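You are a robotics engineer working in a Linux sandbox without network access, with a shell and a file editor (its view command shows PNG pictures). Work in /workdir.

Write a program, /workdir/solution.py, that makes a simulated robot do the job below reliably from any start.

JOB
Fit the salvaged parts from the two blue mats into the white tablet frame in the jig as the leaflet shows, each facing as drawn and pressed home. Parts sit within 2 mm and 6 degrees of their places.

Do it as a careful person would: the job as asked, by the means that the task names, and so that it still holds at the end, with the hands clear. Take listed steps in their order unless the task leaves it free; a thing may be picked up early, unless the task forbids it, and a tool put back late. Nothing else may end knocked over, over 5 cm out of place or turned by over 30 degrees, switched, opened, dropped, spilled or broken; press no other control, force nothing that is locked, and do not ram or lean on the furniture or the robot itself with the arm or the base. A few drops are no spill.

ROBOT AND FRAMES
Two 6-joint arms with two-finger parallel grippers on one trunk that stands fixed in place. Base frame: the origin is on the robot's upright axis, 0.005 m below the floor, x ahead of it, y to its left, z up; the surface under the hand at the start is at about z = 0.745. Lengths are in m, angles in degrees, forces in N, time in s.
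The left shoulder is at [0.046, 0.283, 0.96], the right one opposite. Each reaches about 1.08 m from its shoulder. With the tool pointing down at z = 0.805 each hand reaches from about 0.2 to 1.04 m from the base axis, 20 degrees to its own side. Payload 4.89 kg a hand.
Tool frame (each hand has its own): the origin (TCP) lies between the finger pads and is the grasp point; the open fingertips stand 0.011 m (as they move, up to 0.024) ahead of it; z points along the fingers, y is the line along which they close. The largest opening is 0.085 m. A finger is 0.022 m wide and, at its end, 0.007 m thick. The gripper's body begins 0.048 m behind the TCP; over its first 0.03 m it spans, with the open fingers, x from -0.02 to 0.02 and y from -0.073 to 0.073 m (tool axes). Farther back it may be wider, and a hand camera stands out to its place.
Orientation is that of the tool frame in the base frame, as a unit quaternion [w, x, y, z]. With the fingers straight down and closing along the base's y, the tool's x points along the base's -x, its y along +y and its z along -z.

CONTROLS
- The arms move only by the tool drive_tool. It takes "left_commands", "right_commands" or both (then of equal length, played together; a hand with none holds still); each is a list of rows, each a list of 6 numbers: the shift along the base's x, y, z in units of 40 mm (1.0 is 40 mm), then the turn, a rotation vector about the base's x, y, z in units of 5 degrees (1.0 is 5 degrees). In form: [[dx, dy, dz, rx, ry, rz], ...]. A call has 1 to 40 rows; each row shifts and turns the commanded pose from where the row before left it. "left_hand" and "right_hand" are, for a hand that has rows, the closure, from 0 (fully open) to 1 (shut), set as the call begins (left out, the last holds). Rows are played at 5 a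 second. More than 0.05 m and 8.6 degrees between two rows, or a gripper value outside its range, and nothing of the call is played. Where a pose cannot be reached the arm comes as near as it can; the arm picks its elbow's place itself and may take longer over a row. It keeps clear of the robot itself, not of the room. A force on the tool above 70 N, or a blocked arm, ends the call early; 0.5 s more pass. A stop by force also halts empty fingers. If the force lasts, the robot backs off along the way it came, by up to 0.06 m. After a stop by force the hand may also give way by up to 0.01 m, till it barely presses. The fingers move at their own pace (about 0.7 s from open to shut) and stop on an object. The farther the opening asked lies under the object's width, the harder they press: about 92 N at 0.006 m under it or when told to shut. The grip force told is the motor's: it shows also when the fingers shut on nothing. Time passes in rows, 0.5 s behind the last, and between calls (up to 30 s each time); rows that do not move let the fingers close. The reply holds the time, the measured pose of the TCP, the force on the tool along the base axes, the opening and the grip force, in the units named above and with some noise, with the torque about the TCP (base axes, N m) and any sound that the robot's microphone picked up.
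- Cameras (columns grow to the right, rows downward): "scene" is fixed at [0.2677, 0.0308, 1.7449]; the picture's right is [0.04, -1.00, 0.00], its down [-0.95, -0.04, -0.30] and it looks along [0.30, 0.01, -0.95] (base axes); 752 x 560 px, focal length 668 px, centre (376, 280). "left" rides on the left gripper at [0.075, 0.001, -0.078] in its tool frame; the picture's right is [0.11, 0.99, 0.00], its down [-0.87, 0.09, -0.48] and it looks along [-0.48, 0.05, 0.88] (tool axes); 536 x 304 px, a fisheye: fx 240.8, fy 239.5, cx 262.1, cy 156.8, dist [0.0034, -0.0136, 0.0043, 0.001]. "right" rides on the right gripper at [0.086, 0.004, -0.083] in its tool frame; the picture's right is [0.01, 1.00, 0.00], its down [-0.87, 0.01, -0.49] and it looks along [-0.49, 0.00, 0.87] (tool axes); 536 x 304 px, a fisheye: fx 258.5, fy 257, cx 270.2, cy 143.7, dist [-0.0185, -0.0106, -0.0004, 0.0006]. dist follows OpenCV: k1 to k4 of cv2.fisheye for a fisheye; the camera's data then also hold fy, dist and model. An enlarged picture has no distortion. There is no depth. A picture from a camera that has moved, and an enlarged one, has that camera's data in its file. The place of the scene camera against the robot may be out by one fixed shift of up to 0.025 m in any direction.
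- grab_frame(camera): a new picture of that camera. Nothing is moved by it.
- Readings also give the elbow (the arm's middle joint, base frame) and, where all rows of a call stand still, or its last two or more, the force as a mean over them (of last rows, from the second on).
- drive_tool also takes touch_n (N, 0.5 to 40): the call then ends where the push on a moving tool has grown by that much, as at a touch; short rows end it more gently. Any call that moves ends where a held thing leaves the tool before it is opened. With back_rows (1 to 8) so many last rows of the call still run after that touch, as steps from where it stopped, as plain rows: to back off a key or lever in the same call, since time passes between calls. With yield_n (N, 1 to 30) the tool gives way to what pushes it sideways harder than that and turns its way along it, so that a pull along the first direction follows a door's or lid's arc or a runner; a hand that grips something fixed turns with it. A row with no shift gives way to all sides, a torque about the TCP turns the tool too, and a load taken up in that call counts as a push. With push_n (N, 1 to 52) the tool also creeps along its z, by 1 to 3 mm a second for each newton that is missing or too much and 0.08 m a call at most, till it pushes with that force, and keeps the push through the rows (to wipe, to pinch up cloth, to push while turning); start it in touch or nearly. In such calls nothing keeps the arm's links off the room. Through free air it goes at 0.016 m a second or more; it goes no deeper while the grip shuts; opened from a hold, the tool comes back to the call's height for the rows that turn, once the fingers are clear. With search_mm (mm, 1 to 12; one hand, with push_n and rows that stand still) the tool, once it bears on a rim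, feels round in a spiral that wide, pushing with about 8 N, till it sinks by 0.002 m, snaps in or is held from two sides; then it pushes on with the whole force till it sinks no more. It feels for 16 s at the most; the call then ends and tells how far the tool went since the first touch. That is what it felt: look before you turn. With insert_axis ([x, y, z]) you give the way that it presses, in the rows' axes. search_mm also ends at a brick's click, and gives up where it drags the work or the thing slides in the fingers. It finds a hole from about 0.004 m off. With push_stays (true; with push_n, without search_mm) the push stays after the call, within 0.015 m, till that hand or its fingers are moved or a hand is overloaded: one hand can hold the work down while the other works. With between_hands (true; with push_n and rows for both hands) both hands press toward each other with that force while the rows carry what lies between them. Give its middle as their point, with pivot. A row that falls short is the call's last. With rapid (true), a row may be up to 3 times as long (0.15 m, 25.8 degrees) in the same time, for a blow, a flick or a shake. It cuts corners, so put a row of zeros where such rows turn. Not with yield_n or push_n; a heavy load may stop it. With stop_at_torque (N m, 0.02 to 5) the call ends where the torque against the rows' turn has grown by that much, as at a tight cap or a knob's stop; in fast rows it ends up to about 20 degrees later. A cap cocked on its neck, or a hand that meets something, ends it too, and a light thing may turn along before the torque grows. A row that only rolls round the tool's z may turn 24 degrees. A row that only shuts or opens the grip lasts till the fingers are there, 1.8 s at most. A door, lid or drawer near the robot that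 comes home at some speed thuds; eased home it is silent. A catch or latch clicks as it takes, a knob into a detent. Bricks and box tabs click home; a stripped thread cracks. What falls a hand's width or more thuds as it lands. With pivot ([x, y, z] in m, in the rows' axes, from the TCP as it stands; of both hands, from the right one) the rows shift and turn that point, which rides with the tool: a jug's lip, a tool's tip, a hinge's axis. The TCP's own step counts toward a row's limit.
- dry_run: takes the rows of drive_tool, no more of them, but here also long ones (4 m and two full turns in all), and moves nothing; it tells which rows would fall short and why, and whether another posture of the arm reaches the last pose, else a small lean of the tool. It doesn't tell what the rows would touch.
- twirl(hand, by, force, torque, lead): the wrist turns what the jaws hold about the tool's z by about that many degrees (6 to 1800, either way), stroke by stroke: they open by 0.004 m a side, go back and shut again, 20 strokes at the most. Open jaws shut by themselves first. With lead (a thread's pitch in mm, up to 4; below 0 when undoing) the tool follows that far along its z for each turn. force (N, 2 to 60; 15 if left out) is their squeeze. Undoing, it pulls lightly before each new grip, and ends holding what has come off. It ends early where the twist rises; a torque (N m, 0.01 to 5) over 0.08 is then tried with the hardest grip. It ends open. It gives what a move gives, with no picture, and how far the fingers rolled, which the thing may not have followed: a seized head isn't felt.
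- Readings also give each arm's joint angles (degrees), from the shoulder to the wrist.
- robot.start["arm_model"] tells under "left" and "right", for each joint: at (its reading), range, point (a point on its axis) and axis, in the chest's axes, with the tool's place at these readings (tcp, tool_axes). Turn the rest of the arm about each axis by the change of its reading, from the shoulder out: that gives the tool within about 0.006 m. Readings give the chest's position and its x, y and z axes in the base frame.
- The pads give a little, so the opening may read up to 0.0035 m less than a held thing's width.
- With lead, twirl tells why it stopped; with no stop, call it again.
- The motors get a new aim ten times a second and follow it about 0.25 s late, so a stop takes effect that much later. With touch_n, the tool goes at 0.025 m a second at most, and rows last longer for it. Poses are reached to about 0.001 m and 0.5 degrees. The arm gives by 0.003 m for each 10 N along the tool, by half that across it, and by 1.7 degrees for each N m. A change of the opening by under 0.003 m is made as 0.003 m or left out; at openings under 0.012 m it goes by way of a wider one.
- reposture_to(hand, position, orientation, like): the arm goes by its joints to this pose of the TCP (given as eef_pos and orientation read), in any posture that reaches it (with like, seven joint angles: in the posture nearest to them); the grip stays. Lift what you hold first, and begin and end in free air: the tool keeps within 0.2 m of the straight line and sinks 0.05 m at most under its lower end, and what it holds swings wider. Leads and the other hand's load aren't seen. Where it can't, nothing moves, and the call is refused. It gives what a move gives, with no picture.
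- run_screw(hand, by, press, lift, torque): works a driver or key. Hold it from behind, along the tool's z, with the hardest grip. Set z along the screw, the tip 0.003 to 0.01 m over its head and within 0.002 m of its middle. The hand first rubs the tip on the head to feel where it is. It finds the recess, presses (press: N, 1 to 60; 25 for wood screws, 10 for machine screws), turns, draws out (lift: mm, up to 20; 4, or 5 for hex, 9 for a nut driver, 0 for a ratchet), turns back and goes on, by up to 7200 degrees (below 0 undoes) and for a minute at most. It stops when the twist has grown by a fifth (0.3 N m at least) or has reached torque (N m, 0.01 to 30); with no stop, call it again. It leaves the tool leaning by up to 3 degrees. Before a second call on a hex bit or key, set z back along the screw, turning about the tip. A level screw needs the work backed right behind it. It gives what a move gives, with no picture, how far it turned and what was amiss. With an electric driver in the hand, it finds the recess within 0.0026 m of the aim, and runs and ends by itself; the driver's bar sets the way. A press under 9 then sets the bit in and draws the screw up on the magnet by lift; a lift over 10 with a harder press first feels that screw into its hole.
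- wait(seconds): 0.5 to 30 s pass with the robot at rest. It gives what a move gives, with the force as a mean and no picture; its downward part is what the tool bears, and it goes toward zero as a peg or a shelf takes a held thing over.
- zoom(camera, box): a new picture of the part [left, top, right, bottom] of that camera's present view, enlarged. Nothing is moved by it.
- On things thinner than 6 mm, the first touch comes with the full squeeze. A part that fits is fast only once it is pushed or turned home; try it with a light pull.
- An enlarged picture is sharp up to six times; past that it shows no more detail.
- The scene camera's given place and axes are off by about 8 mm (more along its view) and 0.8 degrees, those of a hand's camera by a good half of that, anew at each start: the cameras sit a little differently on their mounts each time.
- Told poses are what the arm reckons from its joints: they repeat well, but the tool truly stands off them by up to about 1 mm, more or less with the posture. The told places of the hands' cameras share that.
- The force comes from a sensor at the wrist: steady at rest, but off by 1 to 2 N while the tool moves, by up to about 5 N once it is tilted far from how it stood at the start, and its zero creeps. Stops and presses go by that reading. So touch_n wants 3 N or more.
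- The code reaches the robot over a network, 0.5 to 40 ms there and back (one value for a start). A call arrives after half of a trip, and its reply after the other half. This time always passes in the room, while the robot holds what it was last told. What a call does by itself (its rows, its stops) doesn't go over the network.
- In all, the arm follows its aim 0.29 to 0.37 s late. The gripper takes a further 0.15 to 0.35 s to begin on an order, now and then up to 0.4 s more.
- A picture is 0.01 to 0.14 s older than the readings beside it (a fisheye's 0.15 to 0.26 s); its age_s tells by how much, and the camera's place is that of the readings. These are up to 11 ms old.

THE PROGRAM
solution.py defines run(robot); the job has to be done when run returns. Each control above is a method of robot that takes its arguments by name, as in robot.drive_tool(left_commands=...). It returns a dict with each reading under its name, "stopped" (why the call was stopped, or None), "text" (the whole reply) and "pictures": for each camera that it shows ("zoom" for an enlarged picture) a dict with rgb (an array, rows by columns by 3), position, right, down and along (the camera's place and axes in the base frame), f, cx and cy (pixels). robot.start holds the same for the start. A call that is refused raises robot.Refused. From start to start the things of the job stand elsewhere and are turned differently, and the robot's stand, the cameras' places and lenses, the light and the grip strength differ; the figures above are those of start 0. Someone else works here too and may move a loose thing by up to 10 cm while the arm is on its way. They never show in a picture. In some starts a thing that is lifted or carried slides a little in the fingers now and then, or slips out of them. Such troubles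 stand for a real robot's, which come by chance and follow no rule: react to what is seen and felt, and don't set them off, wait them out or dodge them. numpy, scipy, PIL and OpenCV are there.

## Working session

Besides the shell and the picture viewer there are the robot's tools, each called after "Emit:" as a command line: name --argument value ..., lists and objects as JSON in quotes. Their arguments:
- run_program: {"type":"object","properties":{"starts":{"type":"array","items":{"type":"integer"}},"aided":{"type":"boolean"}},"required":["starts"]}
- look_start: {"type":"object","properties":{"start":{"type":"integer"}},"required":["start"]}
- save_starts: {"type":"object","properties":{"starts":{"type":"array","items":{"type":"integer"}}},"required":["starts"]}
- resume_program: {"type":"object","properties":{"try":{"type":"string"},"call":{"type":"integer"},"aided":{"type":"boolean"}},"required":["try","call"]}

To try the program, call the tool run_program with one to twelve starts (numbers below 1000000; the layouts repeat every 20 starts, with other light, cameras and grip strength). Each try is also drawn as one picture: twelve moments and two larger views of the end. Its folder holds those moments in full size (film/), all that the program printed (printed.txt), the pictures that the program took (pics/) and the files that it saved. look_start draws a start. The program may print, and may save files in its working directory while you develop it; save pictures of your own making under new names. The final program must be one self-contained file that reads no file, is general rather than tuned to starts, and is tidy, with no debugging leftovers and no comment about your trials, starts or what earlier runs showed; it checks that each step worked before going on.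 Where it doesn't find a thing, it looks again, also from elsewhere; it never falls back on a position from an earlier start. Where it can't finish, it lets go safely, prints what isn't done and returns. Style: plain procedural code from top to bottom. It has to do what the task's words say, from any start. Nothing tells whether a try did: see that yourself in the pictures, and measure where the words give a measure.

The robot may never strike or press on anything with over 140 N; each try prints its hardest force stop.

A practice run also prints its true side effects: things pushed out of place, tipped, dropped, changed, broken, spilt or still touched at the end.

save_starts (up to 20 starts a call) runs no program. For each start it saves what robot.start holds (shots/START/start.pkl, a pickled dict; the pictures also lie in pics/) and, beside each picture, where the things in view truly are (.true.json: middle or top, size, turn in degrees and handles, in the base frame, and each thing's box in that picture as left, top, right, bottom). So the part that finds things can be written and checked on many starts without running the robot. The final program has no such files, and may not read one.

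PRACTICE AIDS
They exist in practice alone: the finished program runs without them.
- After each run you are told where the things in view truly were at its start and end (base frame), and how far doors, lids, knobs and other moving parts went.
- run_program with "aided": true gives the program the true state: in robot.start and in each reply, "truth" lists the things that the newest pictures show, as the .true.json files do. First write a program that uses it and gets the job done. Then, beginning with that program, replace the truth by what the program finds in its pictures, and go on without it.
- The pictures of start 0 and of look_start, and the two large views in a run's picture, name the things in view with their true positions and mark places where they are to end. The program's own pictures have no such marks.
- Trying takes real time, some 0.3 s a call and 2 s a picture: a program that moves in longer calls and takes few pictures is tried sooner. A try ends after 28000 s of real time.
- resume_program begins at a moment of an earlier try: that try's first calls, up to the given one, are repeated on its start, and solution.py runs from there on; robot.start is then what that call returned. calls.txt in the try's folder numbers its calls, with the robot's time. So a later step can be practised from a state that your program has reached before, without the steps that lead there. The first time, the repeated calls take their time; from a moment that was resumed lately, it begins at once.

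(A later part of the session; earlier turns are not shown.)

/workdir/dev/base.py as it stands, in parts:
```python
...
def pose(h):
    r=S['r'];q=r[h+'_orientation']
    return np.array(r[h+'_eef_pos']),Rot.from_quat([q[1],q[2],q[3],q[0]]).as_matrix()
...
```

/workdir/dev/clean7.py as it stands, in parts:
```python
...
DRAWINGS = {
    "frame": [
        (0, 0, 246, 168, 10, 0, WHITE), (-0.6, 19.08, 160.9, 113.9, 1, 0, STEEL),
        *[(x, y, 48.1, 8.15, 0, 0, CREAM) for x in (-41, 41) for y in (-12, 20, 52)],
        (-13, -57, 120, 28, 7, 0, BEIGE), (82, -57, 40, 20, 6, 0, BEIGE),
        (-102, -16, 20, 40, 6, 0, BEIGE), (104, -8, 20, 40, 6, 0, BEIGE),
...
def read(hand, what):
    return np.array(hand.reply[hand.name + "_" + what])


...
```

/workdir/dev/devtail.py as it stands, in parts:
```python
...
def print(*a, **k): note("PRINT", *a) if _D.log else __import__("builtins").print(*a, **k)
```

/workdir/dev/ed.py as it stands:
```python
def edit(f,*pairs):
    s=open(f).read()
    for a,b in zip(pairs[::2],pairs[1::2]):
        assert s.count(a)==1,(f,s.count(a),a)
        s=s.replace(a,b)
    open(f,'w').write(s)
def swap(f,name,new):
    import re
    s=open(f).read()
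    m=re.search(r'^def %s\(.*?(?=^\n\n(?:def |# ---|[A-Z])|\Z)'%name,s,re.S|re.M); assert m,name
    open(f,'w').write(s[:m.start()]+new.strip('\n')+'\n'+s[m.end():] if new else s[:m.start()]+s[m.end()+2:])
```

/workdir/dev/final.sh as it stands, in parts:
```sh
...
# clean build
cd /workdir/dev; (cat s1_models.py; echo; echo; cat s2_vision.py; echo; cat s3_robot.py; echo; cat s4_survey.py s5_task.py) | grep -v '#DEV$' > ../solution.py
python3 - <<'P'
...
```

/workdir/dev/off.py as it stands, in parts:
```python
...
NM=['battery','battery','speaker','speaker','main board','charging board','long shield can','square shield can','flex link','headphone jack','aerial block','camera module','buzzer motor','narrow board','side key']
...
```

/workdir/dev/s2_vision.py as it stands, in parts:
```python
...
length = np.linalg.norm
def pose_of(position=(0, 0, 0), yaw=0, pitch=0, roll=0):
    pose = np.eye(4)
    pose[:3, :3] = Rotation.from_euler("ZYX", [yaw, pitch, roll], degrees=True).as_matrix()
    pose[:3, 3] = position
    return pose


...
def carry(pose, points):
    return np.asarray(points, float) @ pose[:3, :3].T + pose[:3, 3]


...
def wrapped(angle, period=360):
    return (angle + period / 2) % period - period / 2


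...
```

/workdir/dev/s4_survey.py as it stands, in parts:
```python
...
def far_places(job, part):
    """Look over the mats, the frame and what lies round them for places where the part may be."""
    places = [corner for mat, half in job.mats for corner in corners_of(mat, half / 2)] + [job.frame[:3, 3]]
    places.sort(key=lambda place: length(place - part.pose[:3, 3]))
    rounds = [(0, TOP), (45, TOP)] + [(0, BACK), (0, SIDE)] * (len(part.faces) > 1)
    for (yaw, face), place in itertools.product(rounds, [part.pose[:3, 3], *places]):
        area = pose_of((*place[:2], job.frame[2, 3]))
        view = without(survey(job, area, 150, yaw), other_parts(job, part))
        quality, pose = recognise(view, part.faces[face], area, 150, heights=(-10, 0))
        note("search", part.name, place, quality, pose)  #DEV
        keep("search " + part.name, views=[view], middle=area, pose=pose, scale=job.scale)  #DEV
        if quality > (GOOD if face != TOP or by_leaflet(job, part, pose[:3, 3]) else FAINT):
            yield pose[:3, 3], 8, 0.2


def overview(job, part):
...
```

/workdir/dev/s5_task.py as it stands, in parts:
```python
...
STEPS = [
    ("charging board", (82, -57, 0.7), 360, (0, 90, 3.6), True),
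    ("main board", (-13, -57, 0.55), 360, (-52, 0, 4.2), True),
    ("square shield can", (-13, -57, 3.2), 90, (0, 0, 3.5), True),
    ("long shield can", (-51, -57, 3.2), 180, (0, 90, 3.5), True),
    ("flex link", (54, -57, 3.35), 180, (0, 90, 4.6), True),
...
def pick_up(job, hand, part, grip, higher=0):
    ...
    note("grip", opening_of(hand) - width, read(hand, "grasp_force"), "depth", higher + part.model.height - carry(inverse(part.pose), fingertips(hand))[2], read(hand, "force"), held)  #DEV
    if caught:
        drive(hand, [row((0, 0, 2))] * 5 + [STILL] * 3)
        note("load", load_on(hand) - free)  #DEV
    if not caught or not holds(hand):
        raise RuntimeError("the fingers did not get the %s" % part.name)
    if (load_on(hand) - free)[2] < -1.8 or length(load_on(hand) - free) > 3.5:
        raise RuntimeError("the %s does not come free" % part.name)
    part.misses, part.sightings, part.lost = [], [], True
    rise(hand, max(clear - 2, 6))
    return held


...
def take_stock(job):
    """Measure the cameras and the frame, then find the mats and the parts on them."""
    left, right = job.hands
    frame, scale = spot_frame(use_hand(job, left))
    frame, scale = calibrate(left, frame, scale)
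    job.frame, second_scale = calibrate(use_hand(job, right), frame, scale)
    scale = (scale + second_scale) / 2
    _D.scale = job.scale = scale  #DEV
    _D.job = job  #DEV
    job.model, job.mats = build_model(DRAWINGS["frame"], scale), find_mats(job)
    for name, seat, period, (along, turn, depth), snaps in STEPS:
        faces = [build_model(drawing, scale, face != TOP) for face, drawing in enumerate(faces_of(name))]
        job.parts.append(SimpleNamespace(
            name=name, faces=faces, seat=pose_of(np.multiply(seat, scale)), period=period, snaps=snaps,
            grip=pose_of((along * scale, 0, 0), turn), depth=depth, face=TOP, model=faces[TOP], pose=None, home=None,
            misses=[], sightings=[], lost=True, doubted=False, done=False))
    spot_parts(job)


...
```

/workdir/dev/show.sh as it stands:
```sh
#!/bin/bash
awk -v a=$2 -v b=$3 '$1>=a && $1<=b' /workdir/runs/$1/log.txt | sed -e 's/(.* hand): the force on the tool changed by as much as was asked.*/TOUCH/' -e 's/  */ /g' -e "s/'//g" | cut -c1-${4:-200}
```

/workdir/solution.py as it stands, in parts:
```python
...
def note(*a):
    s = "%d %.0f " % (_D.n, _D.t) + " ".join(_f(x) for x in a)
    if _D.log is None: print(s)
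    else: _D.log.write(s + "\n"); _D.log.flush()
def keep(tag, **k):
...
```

```bash
cd /workdir/dev; cat > a2.py <<'E'
exec(open('/workdir/dev/ed.py').read())
edit('s4_survey.py','''    """Look over the mats, the frame and what lies round them for places where the part may be."""
''','''    """Look over the mats, the frame and what lies round them for the part; once for each time that it is lost."""
    if part.searched:
        return
''','''            yield pose[:3, 3], 8, 0.2
''','''            yield pose[:3, 3], 8, 0.2
    part.searched = True
''')
edit('s5_task.py','part.misses, part.sightings, part.lost = [], [], True','part.misses, part.sightings, part.searched, part.lost = [], [], False, True',
'misses=[], sightings=[], lost=True,','misses=[], sightings=[], searched=False, lost=True,')
E
python3 a2.py; ./show.sh 041_start301 252 275 170; ./final.sh
```

```text
252 463 . l 8 [731. -16.4 785.8] [ 0.2 -0.9 0. ] w 25.3 g 20 
252 463 load [ 0. -0.27 0.04]
253 464 . l 1 [731.1 -16.1 803.2] [ 0.3 -0.5 -0.4] w 25.3 g 20 
254 466 . l 9 [671.8 135.3 806.2] [ 0.5 -0.5 0.1] w 25.3 g 21 
255 468 . l 4 {left_hand: 0.64} [642.9 209.6 806.8] [ 0.2 -0.6 -0.3] w 30.4 g 0 
255 468 DROP 0.850
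255 468 PRINT Trying again: dev drop.
255 468 ERR dev drop
256 469 . l 2 [643. 209.3 838.5] [ 0.3 -0.7 -0.3] w 30.4 g 0 
257 470 . l 5 {left_hand: 0.0} [717. 169.5 883.9] [ 0.3 -1.1 -0.1] w 85.1 g 0 
258 470 frame 0.988 <-0.32 0.48 0.66 | 0.17 0.13 0.22>
259 473 . l 9 {left_hand: 0.0} [ 757.2 82.8 1107.9] [ 0.6 -1.2 0.1] w 85.1 g 0 
261 473 change 0.884 [679.54 133.48 756.42]
262 478 . l 9 {left_hand: 0.0} [715.1 124.5 844.8] [ 0.5 -1.7 0.4] w 85.1 g 0 
264 480 . l 10 {left_hand: 0.0} [689.8 132.3 852.5] [ 0.3 -0.7 -0.1] w 85.1 g 0 
266 484 . l 16 {left_hand: 0.0} [674.3 124.6 852.4] [ 0.4 -0.5 -0.1] w 85.1 g 0 
267 484 examine 0 0.827 0 0 <678.77 132.97 757.71 | -114.38 -3.97 -6.41>
267 484 examine 1 0.326 -0.050 1 <666.52 140.34 784.00 | -83.37 0.00 0.00>
267 484 examine 2 0.799 0 0 <679.03 132.94 756.82 | -114.65 0.00 0.00>
267 484 TRUE tilt 0 face 0 at [ 45. -26. 0.] err [-0.07 -0.01 0.97]
267 484 ===== long shield can left face 0 seat 16.780 <-0.00 -9.97 4.65 | 90.00 25.00 -0.00>
268 495 . l 8 {left_hand: 0.62} [681.4 134.4 801.8] [ 1.1 -2.3 0.6] w 32.9 g 0 
269 496 . l 1 {left_hand: 0.62} [681.3 134.3 801.9] [ 1.2 -2.2 0.9] w 32.9 g 0 
270 501 . l 22 {touch_n: 4} [681.4 134.3 783.8] [ 1. -2.3 1.9] w 32.9 g 0 stopped in row 21 TOUCH
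271 502 . l 2 [681.5 134.2 783.6] [ 0. -2.2 5.6] w 32.9 g 0 
272 503 . l 1 {left_hand: 0.74} [682.9 134.2 785.8] [ 1.8 -1.7 10.7] w 22.8 g 0 
273 504 . l 1 {left_hand: 0.78} [682.9 134.4 785.8] [ 2.4 -0.3 9.8] w 18.1 g 1 
273 504 grip -7.212 0.7 depth -4.245 [ 2.4 -0.3 9.8] <11.92 -0.00 -23.17 | -90.00 0.00 25.00>
273 504 PRINT Trying again: the fingers did not get the long shield can.
273 504 ERR the fingers did not get the long shield can
274 505 . l 2 [680.9 133.9 831.5] [ 0.9 -2.1 1. ] w 17.7 g 0 
275 507 . l 7 {left_hand: 0.0} [717.3 170. 883.7] [ 0.1 -1.6 0.1] w 85.1 g 0 
unused top {'run'}
mirrored shadows {'y', 'x'}
faces_of shadows {'colour'}
outside_by shadows {'y', 'x'}
border_of shadows {'y', 'x'}
build_model shadows {'size'}
ground_grid shadows {'y', 'x'}
settle shadows {'colour'}
wrist_turn shadows {'y', 'x'}
stitched shadows {'y', 'x'}
look shadows {'size'}
spot_frame shadows {'y', 'x'}
find_mats shadows {'size'}
examine shadows {'size'}
changed_places shadows {'size'}
obstacles shadows {'size'}
held_off shadows {'y', 'x'}
bite_of shadows {'y', 'x'}
reach_cost shadows {'y', 'x'}
fit_part undefined {'trouble'}
run undefined {'trouble'}
unused attrs set()
long [] lines 1458 blank3 0
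```

```bash
cd /workdir/dev; ./final.sh | tail -1; grep -c "searched" ../solution.py; grep -c "note(\|keep(\|_D\b" ../solution.py; cp ../solution.py clean8.py; mkdir -p old8; cp s[1-5]_*.py old8/
```

```text
long [] lines 1458 blank3 0
4
0
```

Emit:
run_program --starts '[322,327,328,330,331,333,334,335,337,338]'

```text
start 322: the program ran to its end; ended at 1316 s after 776 calls; force stops 0; side effects: none; picture: runs/042_start322/film.png
truly, at the start (base frame, m): flat tablet battery middle [0.661, 0.379, 0.747], turned -53.0 degrees; flat tablet battery middle [0.677, 0.278, 0.747], turned -94.0 degrees; black tablet speaker middle [0.489, 0.359, 0.747], turned -64.0 degrees; black tablet speaker middle [0.698, -0.255, 0.748], turned -17.0 degrees; green main board middle [0.57, 0.305, 0.747], turned 100.0 degrees; teal charging board middle [0.498, 0.295, 0.746], turned 174.0 degrees; long shield can middle [0.616, -0.253, 0.746], turned -86.0 degrees; square shield can middle [0.628, -0.321, 0.746], turned -97.0 degrees; orange flex link middle [0.551, -0.276, 0.746], turned -85.0 degrees; white headphone jack middle [0.48, -0.28, 0.748], turned -108.0 degrees; gold aerial block middle [0.636, -0.378, 0.747], turned -83.0 degrees; camera module middle [0.487, -0.362, 0.748], turned -91.0 degrees; red buzzer motor middle [0.559, -0.367, 0.748], turned 97.0 degrees; narrow blue board middle [0.709, -0.35, 0.747], turned -83.0 degrees; grey side key middle [0.507, 0.237, 0.748], turned -80.0 degrees; blue parts mat middle [0.591, -0.319, 0.739], turned -83.0 degrees
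truly, at the end (base frame, m): flat tablet battery middle [0.609, 0.04, 0.754], turned -74.0 degrees; flat tablet battery middle [0.631, -0.041, 0.754], turned -74.0 degrees; black tablet speaker middle [0.556, 0.091, 0.754], turned -75.0 degrees; black tablet speaker middle [0.621, -0.111, 0.754], turned -74.0 degrees; green main board middle [0.54, -0.009, 0.754], turned -74.0 degrees; teal charging board middle [0.566, -0.103, 0.753], turned -75.0 degrees; long shield can middle [0.53, 0.029, 0.756], turned -75.0 degrees; square shield can middle [0.54, -0.009, 0.756], turned -166.0 degrees; orange flex link middle [0.559, -0.075, 0.757], turned -74.0 degrees; white headphone jack middle [0.511, 0.079, 0.755], turned -74.0 degrees; gold aerial block middle [0.604, 0.095, 0.754], turned -74.0 degrees; camera module middle [0.638, 0.11, 0.755], turned -164.0 degrees; red buzzer motor middle [0.666, -0.098, 0.754], turned 106.0 degrees; narrow blue board middle [0.694, -0.082, 0.753], turned -75.0 degrees; grey side key middle [0.611, 0.126, 0.755], turned -75.0 degrees; blue charging lead middle [0.497, 0.501, 0.736]
All 15 parts are fitted.

start 327: the program ran to its end; ended at 1423 s after 834 calls; force stops 0; side effects: none; picture: runs/042_start327/film.png
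truly, at the start (base frame, m): flat tablet battery middle [0.654, -0.104, 0.744], turned 129.0 degrees; flat tablet battery middle [0.684, -0.21, 0.744], turned 122.0 degrees; black tablet speaker middle [0.634, 0.431, 0.746], turned -27.0 degrees; black tablet speaker middle [0.504, -0.205, 0.745], turned -51.0 degrees; green main board middle [0.576, -0.194, 0.744], turned -69.0 degrees; teal charging board middle [0.479, -0.153, 0.744], turned -165.0 degrees; long shield can middle [0.558, 0.431, 0.744], turned 88.0 degrees; square shield can middle [0.561, 0.374, 0.744], turned -86.0 degrees; orange flex link middle [0.486, 0.423, 0.744], turned -88.0 degrees; white headphone jack middle [0.418, 0.422, 0.746], turned -102.0 degrees; gold aerial block middle [0.636, 0.335, 0.745], turned 151.0 degrees; camera module middle [0.49, 0.333, 0.746], turned 78.0 degrees; red buzzer motor middle [0.427, 0.346, 0.746], turned -87.0 degrees; narrow blue board middle [0.564, 0.308, 0.745], turned -159.0 degrees; grey side key middle [0.519, -0.271, 0.745], turned 106.0 degrees; blue parts mat middle [0.599, -0.181, 0.737], turned -73.0 degrees
truly, at the end (base frame, m): flat tablet battery middle [0.617, 0.161, 0.751], turned -68.0 degrees; flat tablet battery middle [0.649, 0.083, 0.751], turned -68.0 degrees; black tablet speaker middle [0.647, 0.014, 0.752], turned -68.0 degrees; black tablet speaker middle [0.56, 0.205, 0.752], turned -68.0 degrees; green main board middle [0.555, 0.105, 0.751], turned -68.0 degrees; teal charging board middle [0.592, 0.016, 0.751], turned -67.0 degrees; long shield can middle [0.541, 0.141, 0.754], turned 111.0 degrees; square shield can middle [0.555, 0.105, 0.754], turned -68.0 degrees; orange flex link middle [0.581, 0.042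, 0.754], turned -68.0 degrees; white headphone jack middle [0.517, 0.189, 0.752], turned -68.0 degrees; gold aerial block middle [0.607, 0.214, 0.751], turned 113.0 degrees; camera module middle [0.639, 0.233, 0.752], turned -68.0 degrees; red buzzer motor middle [0.69, 0.031, 0.752], turned -68.0 degrees; narrow blue board middle [0.715, 0.05, 0.751], turned -67.0 degrees; grey side key middle [0.61, 0.245, 0.752], turned 113.0 degrees; blue charging lead middle [0.465, 0.603, 0.735]
Trying again: the fingers did not get the aerial block.
All 15 parts are fitted.

start 328: the program ran to its end; ended at 1155 s after 693 calls; force stops 0; side effects: none; picture: runs/042_start328/film.png
truly, at the start (base frame, m): flat tablet battery middle [0.798, 0.175, 0.747], turned 97.0 degrees; flat tablet battery middle [0.793, 0.08, 0.747], turned 71.0 degrees; black tablet speaker middle [0.603, 0.21, 0.747], turned 60.0 degrees; black tablet speaker middle [0.77, -0.35, 0.747], turned 1.0 degrees; green main board middle [0.678, 0.135, 0.747], turned -86.0 degrees; teal charging board middle [0.595, 0.142, 0.746], turned 171.0 degrees; long shield can middle [0.712, -0.339, 0.746], turned 103.0 degrees; square shield can middle [0.7, -0.399, 0.746], turned 102.0 degrees; orange flex link middle [0.643, -0.339, 0.746], turned -96.0 degrees; white headphone jack middle [0.583, -0.333, 0.748], turned -117.0 degrees; gold aerial block middle [0.691, -0.459, 0.747], turned -95.0 degrees; camera module middle [0.635, -0.431, 0.748], turned 81.0 degrees; red buzzer motor middle [0.574, -0.41, 0.747], turned -96.0 degrees; narrow blue board middle [0.762, -0.451, 0.746], turned -96.0 degrees; grey side key middle [0.591, 0.087, 0.747], turned 90.0 degrees;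 blue parts mat middle [0.709, 0.135, 0.74], turned -95.0 degrees
truly, at the end (base frame, m): flat tablet battery middle [0.725, -0.195, 0.75], turned -96.0 degrees; flat tablet battery middle [0.733, -0.114, 0.75], turned -96.0 degrees; black tablet speaker middle [0.704, -0.05, 0.751], turned 84.0 degrees; black tablet speaker middle [0.691, -0.254, 0.751], turned 84.0 degrees; green main board middle [0.654, -0.134, 0.75], turned -96.0 degrees; teal charging board middle [0.645, -0.227, 0.75], turned -96.0 degrees; long shield can middle [0.658, -0.096, 0.753], turned 84.0 degrees; square shield can middle [0.654, -0.134, 0.753], turned -95.0 degrees; orange flex link middle [0.648, -0.2, 0.753], turned -96.0 degrees; white headphone jack middle [0.659, -0.045, 0.751], turned -96.0 degrees; gold aerial block middle [0.748, -0.064, 0.75], turned -96.0 degrees; camera module middle [0.784, -0.061, 0.751], turned 85.0 degrees; red buzzer motor middle [0.736, -0.259, 0.751], turned -96.0 degrees; narrow blue board middle [0.767, -0.254, 0.75], turned -95.0 degrees; grey side key middle [0.765, -0.038, 0.751], turned 84.0 degrees; white battery middle [0.582, -0.612, 0.748], turned -105.0 degrees
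All 15 parts are fitted.

start 330: the program ran to its end; ended at 1113 s after 700 calls; force stops 0; side effects: none; picture: runs/042_start330/film.png
truly, at the start (base frame, m): flat tablet battery middle [0.659, 0.277, 0.762], turned -68.0 degrees; flat tablet battery middle [0.653, 0.172, 0.762], turned 86.0 degrees; black tablet speaker middle [0.471, 0.292, 0.763], turned -59.0 degrees; black tablet speaker middle [0.461, 0.228, 0.763], turned 68.0 degrees; green main board middle [0.55, 0.225, 0.762], turned -96.0 degrees; teal charging board middle [0.686, -0.287, 0.761], turned -120.0 degrees; long shield can middle [0.614, -0.26, 0.761], turned -124.0 degrees; square shield can middle [0.6, -0.322, 0.761], turned 53.0 degrees; orange flex link middle [0.544, -0.255, 0.761], turned -105.0 degrees; white headphone jack middle [0.48, -0.238, 0.762], turned -105.0 degrees; gold aerial block middle [0.588, -0.38, 0.761], turned -93.0 degrees; camera module middle [0.522, -0.342, 0.762], turned -105.0 degrees; red buzzer motor middle [0.461, -0.31, 0.762], turned -105.0 degrees; narrow blue board middle [0.658, -0.383, 0.761], turned -105.0 degrees; grey side key middle [0.463, 0.167, 0.763], turned -93.0 degrees; blue parts mat middle [0.572, 0.223, 0.754], turned -93.0 degrees
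truly, at the end (base frame, m): flat tablet battery middle [0.647, -0.003, 0.764], turned -92.0 degrees; flat tablet battery middle [0.644, -0.086, 0.764], turned -92.0 degrees; black tablet speaker middle [0.614, -0.148, 0.765], turned 88.0 degrees; black tablet speaker middle [0.613, 0.06, 0.765], turned 88.0 degrees; green main board middle [0.568, -0.028, 0.764], turned -92.0 degrees; teal charging board middle [0.565, -0.124, 0.764], turned -92.0 degrees; long shield can middle [0.57, 0.01, 0.767], turned -92.0 degrees; square shield can middle [0.568, -0.028, 0.767], turned 88.0 degrees; orange flex link middle [0.566, -0.096, 0.767], turned -91.0 degrees; white headphone jack middle [0.568, 0.063, 0.765], turned -92.0 degrees; gold aerial block middle [0.659, 0.049, 0.764], turned -91.0 degrees; camera module middle [0.695, 0.054, 0.765], turned -2.0 degrees; red buzzer motor middle [0.66, -0.15, 0.765], turned -92.0 degrees; narrow blue board middle [0.69, -0.143, 0.764], turned -92.0 degrees; grey side key middle [0.675, 0.076, 0.765], turned -92.0 degrees; white battery middle [0.516, -0.534, 0.761], turned -91.0 degrees
All 15 parts are fitted.

start 331: the program ran to its end; ended at 1503 s after 897 calls; force stops 0; side effects: none; picture: runs/042_start331/film.png
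truly, at the start (base frame, m): flat tablet battery middle [0.59, 0.574, 0.745], turned -100.0 degrees; flat tablet battery middle [0.618, 0.487, 0.745], turned 109.0 degrees; black tablet speaker middle [0.411, 0.532, 0.746], turned -47.0 degrees; black tablet speaker middle [0.725, -0.063, 0.746], turned -8.0 degrees; green main board middle [0.505, 0.488, 0.745], turned 75.0 degrees; teal charging board middle [0.426, 0.468, 0.745], turned -168.0 degrees; long shield can middle [0.654, -0.039, 0.744], turned -129.0 degrees; square shield can middle [0.649, -0.106, 0.744], turned -118.0 degrees; orange flex link middle [0.581, -0.048, 0.744], turned -91.0 degrees; white headphone jack middle [0.522, -0.04, 0.746], turned -96.0 degrees; gold aerial block middle [0.641, -0.163, 0.745], turned -96.0 degrees; camera module middle [0.573, -0.132, 0.746], turned -111.0 degrees; red buzzer motor middle [0.509, -0.115, 0.746], turned -110.0 degrees; narrow blue board middle [0.712, -0.157, 0.745], turned 89.0 degrees; grey side key middle [0.443, 0.412, 0.746], turned 139.0 degrees; green parts mat middle [0.604, -0.345, 0.738], turned -90.0 degrees
truly, at the end (base frame, m): flat tablet battery middle [0.638, 0.119, 0.748], turned -83.0 degrees; flat tablet battery middle [0.629, 0.2, 0.748], turned -83.0 degrees; black tablet speaker middle [0.586, 0.256, 0.749], turned -83.0 degrees; black tablet speaker middle [0.618, 0.054, 0.749], turned -83.0 degrees; green main board middle [0.555, 0.164, 0.748], turned -83.0 degrees; teal charging board middle [0.567, 0.07, 0.748], turned -83.0 degrees; long shield can middle [0.551, 0.201, 0.751], turned -83.0 degrees; square shield can middle [0.555, 0.164, 0.751], turned -174.0 degrees; orange flex link middle [0.564,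 0.097, 0.751], turned -83.0 degrees; white headphone jack middle [0.541, 0.252, 0.749], turned -83.0 degrees; gold aerial block middle [0.632, 0.253, 0.748], turned 96.0 degrees; camera module middle [0.667, 0.263, 0.749], turned -173.0 degrees; red buzzer motor middle [0.663, 0.059, 0.749], turned -173.0 degrees; narrow blue board middle [0.692, 0.07, 0.748], turned -83.0 degrees; grey side key middle [0.643, 0.282, 0.749], turned 97.0 degrees; blue parts mat middle [0.531, 0.501, 0.738], turned -72.0 degrees
Trying again: the left arm was stopped: stopped in row 15 (left hand): the held thing left the tool; the commanded pose is now the measured one.
Trying again: the right arm was stopped: stopped in row 24 (right hand): the held thing left the tool; the commanded pose is now the measured one.
Trying again: the left arm was stopped: stopped in row 1 (left hand): the held thing left the tool; the commanded pose is now the measured one.
Trying again: the fingers did not get the battery.
Trying again: the left arm was stopped: stopped in row 8 (left hand): the held thing left the tool; the commanded pose is now the measured one.
All 15 parts are fitted.

start 333: the program ran to its end; ended at 1151 s after 697 calls; force stops 0; side effects: none; picture: runs/042_start333/film.png
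truly, at the start (base frame, m): flat tablet battery middle [0.67, 0.37, 0.749], turned -71.0 degrees; flat tablet battery middle [0.694, 0.273, 0.749], turned -58.0 degrees; black tablet speaker middle [0.501, 0.326, 0.749], turned 127.0 degrees; black tablet speaker middle [0.522, 0.271, 0.749], turned 82.0 degrees; green main board middle [0.594, 0.286, 0.749], turned 96.0 degrees; teal charging board middle [0.648, -0.287, 0.749], turned -63.0 degrees; long shield can middle [0.585, -0.284, 0.749], turned -72.0 degrees; square shield can middle [0.581, -0.34, 0.749], turned -62.0 degrees; orange flex link middle [0.518, -0.292, 0.749], turned -89.0 degrees; white headphone jack middle [0.455, -0.291, 0.75], turned 95.0 degrees; gold aerial block middle [0.586, -0.396, 0.749], turned 92.0 degrees; camera module middle [0.518, -0.375, 0.751], turned -89.0 degrees; red buzzer motor middle [0.458, -0.359, 0.75], turned -74.0 degrees; narrow blue board middle [0.65, -0.376, 0.749], turned 92.0 degrees; grey side key middle [0.535, 0.214, 0.749], turned -74.0 degrees; blue parts mat middle [0.551, -0.338, 0.742], turned -89.0 degrees
truly, at the end (base frame, m): flat tablet battery middle [0.659, -0.08, 0.752], turned -93.0 degrees; flat tablet battery middle [0.663, 0.001, 0.752], turned -93.0 degrees; black tablet speaker middle [0.629, 0.064, 0.753], turned -92.0 degrees; black tablet speaker middle [0.628, -0.142, 0.753], turned 87.0 degrees; green main board middle [0.584, -0.023, 0.752], turned -93.0 degrees; teal charging board middle [0.58, -0.118, 0.752], turned -93.0 degrees; long shield can middle [0.586, 0.015, 0.755], turned -93.0 degrees; square shield can middle [0.584, -0.023, 0.755], turned 87.0 degrees; orange flex link middle [0.581, -0.09, 0.755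], turned -93.0 degrees; white headphone jack middle [0.585, 0.067, 0.753], turned -92.0 degrees; gold aerial block middle [0.675, 0.053, 0.752], turned -93.0 degrees; camera module middle [0.711, 0.057, 0.753], turned 87.0 degrees; red buzzer motor middle [0.674, -0.144, 0.753], turned 87.0 degrees; narrow blue board middle [0.704, -0.138, 0.752], turned -92.0 degrees; grey side key middle [0.691, 0.08, 0.753], turned -93.0 degrees; white battery middle [0.489, -0.569, 0.75], turned -77.0 degrees
All 15 parts are fitted.

start 334: the program ran to its end; ended at 1548 s after 927 calls; force stops 0; side effects: none; picture: runs/042_start334/film.png
truly, at the start (base frame, m): flat tablet battery middle [0.772, 0.464, 0.758], turned -120.0 degrees; flat tablet battery middle [0.758, 0.35, 0.758], turned 62.0 degrees; black tablet speaker middle [0.582, 0.504, 0.758], turned 101.0 degrees; black tablet speaker middle [0.571, 0.439, 0.758], turned 108.0 degrees; green main board middle [0.657, 0.423, 0.758], turned -83.0 degrees; teal charging board middle [0.819, -0.172, 0.757], turned 83.0 degrees; long shield can middle [0.743, -0.174, 0.756], turned 112.0 degrees; square shield can middle [0.742, -0.234, 0.756], turned 107.0 degrees; orange flex link middle [0.676, -0.187, 0.756], turned -84.0 degrees; white headphone jack middle [0.604, -0.186, 0.758], turned 93.0 degrees; gold aerial block middle [0.751, -0.294, 0.757], turned -86.0 degrees; camera module middle [0.676, -0.277, 0.758], turned -99.0 degrees; red buzzer motor middle [0.612, -0.264, 0.758], turned 82.0 degrees; narrow blue board middle [0.824, -0.271, 0.757], turned 90.0 degrees; grey side key middle [0.558, 0.371, 0.758], turned -99.0 degrees; blue parts mat middle [0.71, -0.232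, 0.75], turned -86.0 degrees
truly, at the end (base frame, m): flat tablet battery middle [0.753, 0.035, 0.763], turned -56.0 degrees; flat tablet battery middle [0.705, 0.107, 0.762], turned -56.0 degrees; black tablet speaker middle [0.637, 0.139, 0.761], turned 125.0 degrees; black tablet speaker middle [0.765, -0.037, 0.764], turned 124.0 degrees; green main board middle [0.654, 0.037, 0.762], turned -56.0 degrees; teal charging board middle [0.709, -0.046, 0.763], turned -56.0 degrees; long shield can middle [0.631, 0.07, 0.764], turned 124.0 degrees; square shield can middle [0.653, 0.037, 0.764], turned 124.0 degrees; orange flex link middle [0.693, -0.022, 0.766], turned -55.0 degrees; white headphone jack middle [0.597, 0.113, 0.761], turned -56.0 degrees; gold aerial block middle [0.683, 0.158, 0.76], turned -56.0 degrees; camera module middle [0.711, 0.185, 0.762], turned -146.0 degrees; red buzzer motor middle [0.805, -0.01, 0.765], turned 34.0 degrees; narrow blue board middle [0.827, 0.015, 0.764], turned -56.0 degrees; grey side key middle [0.679, 0.191, 0.761], turned -57.0 degrees; blue charging lead middle [0.567, 0.645, 0.746]
Trying again: the frame is not to be seen.
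All 15 parts are fitted.

start 335: the program ran to its end; ended at 1224 s after 722 calls; force stops 0; side effects: none; picture: runs/042_start335/film.png
truly, at the start (base frame, m): flat tablet battery middle [0.658, 0.499, 0.759], turned 85.0 degrees; flat tablet battery middle [0.681, 0.4, 0.759], turned -87.0 degrees; black tablet speaker middle [0.482, 0.489, 0.759], turned 120.0 degrees; black tablet speaker middle [0.718, -0.196, 0.759], turned -29.0 degrees; green main board middle [0.565, 0.433, 0.759], turned -97.0 degrees; teal charging board middle [0.488, 0.429, 0.758], turned -2.0 degrees; long shield can middle [0.667, -0.153, 0.758], turned 42.0 degrees; square shield can middle [0.631, -0.21, 0.758], turned 33.0 degrees; orange flex link middle [0.595, -0.13, 0.758], turned -112.0 degrees; white headphone jack middle [0.54, -0.1, 0.759], turned 52.0 degrees; gold aerial block middle [0.607, -0.258, 0.758], turned 85.0 degrees; camera module middle [0.56, -0.209, 0.76], turned 49.0 degrees; red buzzer motor middle [0.508, -0.169, 0.759], turned -117.0 degrees; narrow blue board middle [0.675, -0.276, 0.758], turned -117.0 degrees; grey side key middle [0.5, 0.363, 0.759], turned -102.0 degrees; blue parts mat middle [0.605, -0.19, 0.751], turned -117.0 degrees
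truly, at the end (base frame, m): flat tablet battery middle [0.661, 0.133, 0.761], turned -87.0 degrees; flat tablet battery middle [0.664, 0.057, 0.761], turned -87.0 degrees; black tablet speaker middle [0.625, 0.188, 0.762], turned 93.0 degrees; black tablet speaker middle [0.641, -0.003, 0.762], turned -87.0 degrees; green main board middle [0.59, 0.104, 0.762], turned -87.0 degrees; teal charging board middle [0.594, 0.015, 0.761], turned -88.0 degrees; long shield can middle [0.588, 0.139, 0.764], turned 93.0 degrees; square shield can middle [0.59, 0.104, 0.764], turned 2.0 degrees; orange flex link middle [0.593, 0.041, 0.764], turned -88.0 degrees; white headphone jack middle [0.583, 0.187, 0.762], turned -88.0 degrees; gold aerial block middle [0.668, 0.182, 0.761], turned -88.0 degrees; camera module middle [0.701, 0.189, 0.762], turned 3.0 degrees; red buzzer motor middle [0.684, -0.001, 0.762], turned -177.0 degrees; narrow blue board middle [0.712, 0.007, 0.761], turned -88.0 degrees; grey side key middle [0.68, 0.208, 0.762], turned -88.0 degrees; blue charging lead middle [0.509, 0.593, 0.748]
All 15 parts are fitted.

start 337: the program ran to its end; ended at 1132 s after 687 calls; force stops 0; side effects: none; picture: runs/042_start337/film.png
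truly, at the start (base frame, m): flat tablet battery middle [0.675, 0.229, 0.755], turned 79.0 degrees; flat tablet battery middle [0.648, 0.128, 0.755], turned -109.0 degrees; black tablet speaker middle [0.686, -0.364, 0.755], turned -5.0 degrees; black tablet speaker middle [0.494, 0.216, 0.755], turned -89.0 degrees; green main board middle [0.566, 0.193, 0.755], turned 83.0 degrees; teal charging board middle [0.508, 0.274, 0.754], turned -4.0 degrees; long shield can middle [0.622, -0.353, 0.754], turned -90.0 degrees; square shield can middle [0.621, -0.409, 0.754], turned 70.0 degrees; orange flex link middle [0.559, -0.356, 0.754], turned -96.0 degrees; white headphone jack middle [0.497, -0.352, 0.755], turned -82.0 degrees; gold aerial block middle [0.682, -0.453, 0.754], turned 2.0 degrees; camera module middle [0.551, -0.44, 0.755], turned -96.0 degrees; red buzzer motor middle [0.488, -0.42, 0.755], turned 53.0 degrees; narrow blue board middle [0.616, -0.471, 0.754], turned 167.0 degrees; grey side key middle [0.48, 0.151, 0.755], turned -101.0 degrees; blue parts mat middle [0.587, 0.193, 0.747], turned -101.0 degrees
truly, at the end (base frame, m): flat tablet battery middle [0.652, -0.14, 0.757], turned -92.0 degrees; flat tablet battery middle [0.655, -0.058, 0.757], turned -92.0 degrees; black tablet speaker middle [0.622, 0.004, 0.758], turned 88.0 degrees; black tablet speaker middle [0.621, -0.201, 0.758], turned 87.0 degrees; green main board middle [0.577, -0.083, 0.757], turned -92.0 degrees; teal charging board middle [0.573, -0.177, 0.757], turned -92.0 degrees; long shield can middle [0.579, -0.045, 0.76], turned -92.0 degrees; square shield can middle [0.577, -0.083, 0.76], turned 88.0 degrees; orange flex link middle [0.574, -0.149,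 0.76], turned -92.0 degrees; white headphone jack middle [0.577, 0.007, 0.758], turned -93.0 degrees; gold aerial block middle [0.667, -0.007, 0.757], turned 88.0 degrees; camera module middle [0.703, -0.002, 0.758], turned -93.0 degrees; red buzzer motor middle [0.667, -0.203, 0.758], turned 177.0 degrees; narrow blue board middle [0.697, -0.196, 0.757], turned -93.0 degrees; grey side key middle [0.682, 0.02, 0.758], turned -92.0 degrees; white battery middle [0.488, -0.592, 0.755], turned -100.0 degrees
All 15 parts are fitted.

start 338: the program ran to its end; ended at 1369 s after 794 calls; force stops 0; side effects: none; picture: runs/042_start338/film.png
truly, at the start (base frame, m): flat tablet battery middle [0.639, 0.446, 0.761], turned -74.0 degrees; flat tablet battery middle [0.642, 0.345, 0.761], turned 106.0 degrees; black tablet speaker middle [0.441, 0.437, 0.762], turned -88.0 degrees; black tablet speaker middle [0.448, 0.383, 0.762], turned -80.0 degrees; green main board middle [0.524, 0.387, 0.761], turned -77.0 degrees; teal charging board middle [0.699, -0.163, 0.76], turned 50.0 degrees; long shield can middle [0.637, -0.144, 0.759], turned 92.0 degrees; square shield can middle [0.622, -0.206, 0.759], turned 75.0 degrees; orange flex link middle [0.569, -0.133, 0.759], turned -72.0 degrees; white headphone jack middle [0.506, -0.126, 0.761], turned -116.0 degrees; gold aerial block middle [0.678, -0.256, 0.76], turned 138.0 degrees; camera module middle [0.548, -0.224, 0.761], turned -103.0 degrees; red buzzer motor middle [0.49, -0.198, 0.76], turned 47.0 degrees; narrow blue board middle [0.613, -0.259, 0.76], turned 149.0 degrees; grey side key middle [0.447, 0.323, 0.762], turned -86.0 degrees; blue parts mat middle [0.59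, -0.193, 0.753], turned -103.0 degrees
truly, at the end (base frame, m): flat tablet battery middle [0.622, 0.05, 0.763], turned -87.0 degrees; flat tablet battery middle [0.618, 0.127, 0.763], turned -87.0 degrees; black tablet speaker middle [0.581, 0.181, 0.764], turned -87.0 degrees; black tablet speaker middle [0.599, -0.01, 0.764], turned -87.0 degrees; green main board middle [0.547, 0.097, 0.763], turned -87.0 degrees; teal charging board middle [0.552, 0.008, 0.763], turned -87.0 degrees; long shield can middle [0.545, 0.132, 0.766], turned 93.0 degrees; square shield can middle [0.547, 0.097, 0.766], turned 3.0 degrees; orange flex link middle [0.551, 0.034, 0.766], turned -86.0 degrees; white headphone jack middle [0.539, 0.18, 0.764], turned -87.0 degrees; gold aerial block middle [0.624, 0.175, 0.763], turned 93.0 degrees; camera module middle [0.658, 0.183, 0.764], turned 93.0 degrees; red buzzer motor middle [0.642, -0.008, 0.764], turned 3.0 degrees; narrow blue board middle [0.669, 0.001, 0.763], turned -87.0 degrees; grey side key middle [0.636, 0.202, 0.764], turned -87.0 degrees; white battery middle [0.53, -0.412, 0.761], turned -106.0 degrees
Trying again: the aerial block is not where it was.
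Trying again: the fingers did not get the aerial block.
Trying again: the fingers did not get the battery.
All 15 parts are fitted.
```

```bash
cd /workdir/dev; ls ../runs/042_start334 ../runs/042_start334/film; cat fv.py; cat pv.py
```

```text
../runs/042_start334:
calls.txt
film
film.png
pics
printed.txt
solution.py

../runs/042_start334/film:
00_0s.png
01_36s.png
02_90s.png
03_167s.png
04_238s.png
05_375s.png
06_522s.png
07_805s.png
08_943s.png
09_1101s.png
10_1357s.png
11_1548s.png
exec(open('/workdir/dev/off.py').read())
import json,re
from PIL import Image
def frame_views(r):
    """yield (call, view, frame guess, scale, done count, hand) for each track_frame picture"""
    L=open(r+'/log.txt').read().splitlines(); fix={}; hand=None; names=[]
    pics={int(os.path.basename(f).split('_')[0]):f for f in glob.glob(r+'/pics/*zoom*.png')}
    calls=[l.split() for l in open(r+'/calls.txt') if l[0].isdigit()]
    zc=[int(c[0]) for c in calls if c[3]=='zoom']; pk=sorted(pics)
    if len(zc)!=len(pk): print('count',len(zc),len(pk))
    file=dict(zip(zc,[pics[k] for k in pk]))
    P=lambda l:[float(x) for x in re.findall(r'<([^>]*)>',l)[0].replace('|','').split()]
    for l in L:
        w=l.split()
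        if len(w)<4 or not w[0].isdigit(): continue
        if w[2]=='calibrate':
            fix[w[3][0]]=nudged(np.eye(4),[float(x) for x in re.findall(r'\[([^\]]*)\]',l)[0].split()]); p=P(l); frame=pose_of(p[:3],*p[3:]); scale=float(l.split(']')[1].split()[0])/1000
        if w[2]=='.': hand=w[3]; opening=float(re.search(r' w ([-\d.]+)',l).group(1))
        if w[2]=='frame' and w[3]!='again':
            f=file[int(w[0])]; j=json.load(open(f[:-4]+'.json')); j['rgb']=np.array(Image.open(f).convert('RGB'))
            im=cv2.GaussianBlur(np.float32(j['rgb']),(0,0),.6); im*=200/np.percentile(im,90)
            frame=nudged(frame,P(l))
            yield int(w[0]),SimpleNamespace(lens=j,camera=told_camera(j)@fix[hand],image=im,blockers=[]),frame,scale,opening,float(w[3])
"""pv.py RUN size call call ... : the zoom pictures of those calls side by side"""
import sys,glob,os
import numpy as np, cv2
r='/workdir/runs/'+sys.argv[1]; S=int(sys.argv[2])
pics={int(os.path.basename(f).split('_')[0]):f for f in glob.glob(r+'/pics/*zoom*.png')}
zc=[int(l.split()[0]) for l in open(r+'/calls.txt') if l[0].isdigit() and l.split()[3]=='zoom']
file=dict(zip(zc,[pics[k] for k in sorted(pics)]))
ims=[]
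for n in sys.argv[3:]:
    im=cv2.imread(file[int(n)]); k=S/max(im.shape[:2]); im=cv2.resize(im,None,fx=k,fy=k,interpolation=cv2.INTER_AREA)
    o=np.zeros((S,S,3),np.uint8); o[:im.shape[0],:im.shape[1]]=im[:S,:S]; cv2.putText(o,n,(3,14),0,.5,(0,0,255),1); ims.append(o)
c=1800//S
while len(ims)%c and len(ims)>c: ims.append(ims[0]*0)
cv2.imwrite('/tmp/v.png',np.vstack([np.hstack(ims[i:i+c]) for i in range(0,len(ims),c)]))
```

```bash
cd /workdir/dev; cat > chk.py <<'E'
"""stdin: start then 15 x (x y z turn) in mm, in the reply's order"""
exec(open('/workdir/dev/off.py').read())
for line in sys.stdin:
    v=line.replace(',',' ').split(); T=np.array(v[1:],float).reshape(15,4); best=None
    for sb,ss in itertools.product((0,1),repeat=2):
        S=[];P=[]
        for i,n in enumerate(NM):
            c=[s for s in STEPS if s[0]==n]; s=c[(i+(sb if n=='battery' else ss))%len(c)]
            S.append(np.add(s[1],(0,0,max(p[5] for p in DRAWINGS[n])/2 if 'board' not in n else 1.4))); P.append(s[2])
        S=np.array(S)
        f=lambda x:(carry(pose_of(x[:3],*x[3:6]),S*x[6])-T[:,:3])
        r=least_squares(lambda x:f(x).ravel(),[*T[:,:3].mean(0),T[4,3],0,0,1])
        if best is None or r.cost<best[0]: best=r.cost,r.x,f(r.x),wrapped(T[:,3]-r.x[3],np.array(P))
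    _,x,e,a=best; print(v[0],'scale %.3f'%x[6],'max xy %.1f'%length(e[:,:2],axis=1).max(),'max z %.1f'%np.abs(e[:,2]).max(),'max turn %.1f'%np.abs(a).max())
E
python3 chk.py <<'E'
322 609 40 754 -74,631 -41 754 -74,556 91 754 -75,621 -111 754 -74,540 -9 754 -74,566 -103 753 -75,530 29 756 -75,540 -9 756 -166,559 -75 757 -74,511 79 755 -74,604 95 754 -74,638 110 755 -164,666 -98 754 106,694 -82 753 -75,611 126 755 -75
327 617 161 751 -68,649 83 751 -68,647 14 752 -68,560 205 752 -68,555 105 751 -68,592 16 751 -67,541 141 754 111,555 105 754 -68,581 42 754 -68,517 189 752 -68,607 214 751 113,639 233 752 -68,690 31 752 -68,715 50 751 -67,610 245 752 113
328 725 -195 750 -96,733 -114 750 -96,704 -50 751 84,691 -254 751 84,654 -134 750 -96,645 -227 750 -96,658 -96 753 84,654 -134 753 -95,648 -200 753 -96,659 -45 751 -96,748 -64 750 -96,784 -61 751 85,736 -259 751 -96,767 -254 750 -95,765 -38 751 84
330 647 -3 764 -92,644 -86 764 -92,614 -148 765 88,613 60 765 88,568 -28 764 -92,565 -124 764 -92,570 10 767 -92,568 -28 767 88,566 -96 767 -91,568 63 765 -92,659 49 764 -91,695 54 765 -2,660 -150 765 -92,690 -143 764 -92,675 76 765 -92
331 638 119 748 -83,629 200 748 -83,586 256 749 -83,618 54 749 -83,555 164 748 -83,567 70 748 -83,551 201 751 -83,555 164 751 -174,564 97 751 -83,541 252 749 -83,632 253 748 96,667 263 749 -173,663 59 749 -173,692 70 748 -83,643 282 749 97
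333 659 -80 752 -93,663 1 752 -93,629 64 753 -92,628 -142 753 87,584 -23 752 -93,580 -118 752 -93,586 15 755 -93,584 -23 755 87,581 -90 755 -93,585 67 753 -92,675 53 752 -93,711 57 753 87,674 -144 753 87,704 -138 752 -92,691 80 753 -93
334 753 35 763 -56,705 107 762 -56,637 139 761 125,765 -37 764 124,654 37 762 -56,709 -46 763 -56,631 70 764 124,653 37 764 124,693 -22 766 -55,597 113 761 -56,683 158 760 -56,711 185 762 -146,805 -10 765 34,827 15 764 -56,679 191 761 -57
335 661 133 761 -87,664 57 761 -87,625 188 762 93,641 -3 762 -87,590 104 762 -87,594 15 761 -88,588 139 764 93,590 104 764 2,593 41 764 -88,583 187 762 -88,668 182 761 -88,701 189 762 3,684 -1 762 -177,712 7 761 -88,680 208 762 -88
337 652 -140 757 -92,655 -58 757 -92,622 4 758 88,621 -201 758 87,577 -83 757 -92,573 -177 757 -92,579 -45 760 -92,577 -83 760 88,574 -149 760 -92,577 7 758 -93,667 -7 757 88,703 -2 758 -93,667 -203 758 177,697 -196 757 -93,682 20 758 -92
338 622 50 763 -87,618 127 763 -87,581 181 764 -87,599 -10 764 -87,547 97 763 -87,552 8 763 -87,545 132 766 93,547 97 766 3,551 34 766 -86,539 180 764 -87,624 175 763 93,658 183 764 93,642 -8 764 3,669 1 763 -87,636 202 764 -87
E
cat > ends.py <<'E'
import sys,glob,os,json,numpy as np,cv2
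ims=[];S=450
for r in sorted(glob.glob('/workdir/runs/%s_*'%sys.argv[1])):
    f=sorted(glob.glob(r+'/pics/*zoom*.png'),key=lambda f:int(os.path.basename(f).split('_')[0]))[-2]
    im=cv2.imread(f);k=min(S/im.shape[1],330/im.shape[0]);im=cv2.resize(im,None,fx=k,fy=k,interpolation=cv2.INTER_AREA)
    o=np.zeros((330,S,3),np.uint8);o[:im.shape[0],:im.shape[1]]=im[:330,:S];cv2.putText(o,r[-3:],(3,14),0,.5,(0,0,255),1);ims.append(o)
while len(ims)%4: ims.append(ims[0]*0)
cv2.imwrite('/tmp/v.png',np.vstack([np.hstack(ims[i:i+4]) for i in range(0,len(ims),4)]))
E
python3 ends.py 042
```

```text
322 scale 1.028 max xy 0.5 max z 0.6 max turn 1.6
327 scale 1.018 max xy 0.8 max z 0.3 max turn 1.1
328 scale 0.991 max xy 0.6 max z 0.4 max turn 0.8
330 scale 1.009 max xy 0.6 max z 0.3 max turn 1.1
331 scale 0.996 max xy 0.7 max z 0.4 max turn 0.8
333 scale 1.000 max xy 0.6 max z 0.4 max turn 0.7
334 scale 1.055 max xy 0.5 max z 0.6 max turn 1.2
335 scale 0.933 max xy 0.8 max z 0.6 max turn 0.6
337 scale 0.995 max xy 0.6 max z 0.4 max turn 0.6
338 scale 0.934 max xy 0.6 max z 0.4 max turn 0.9
```

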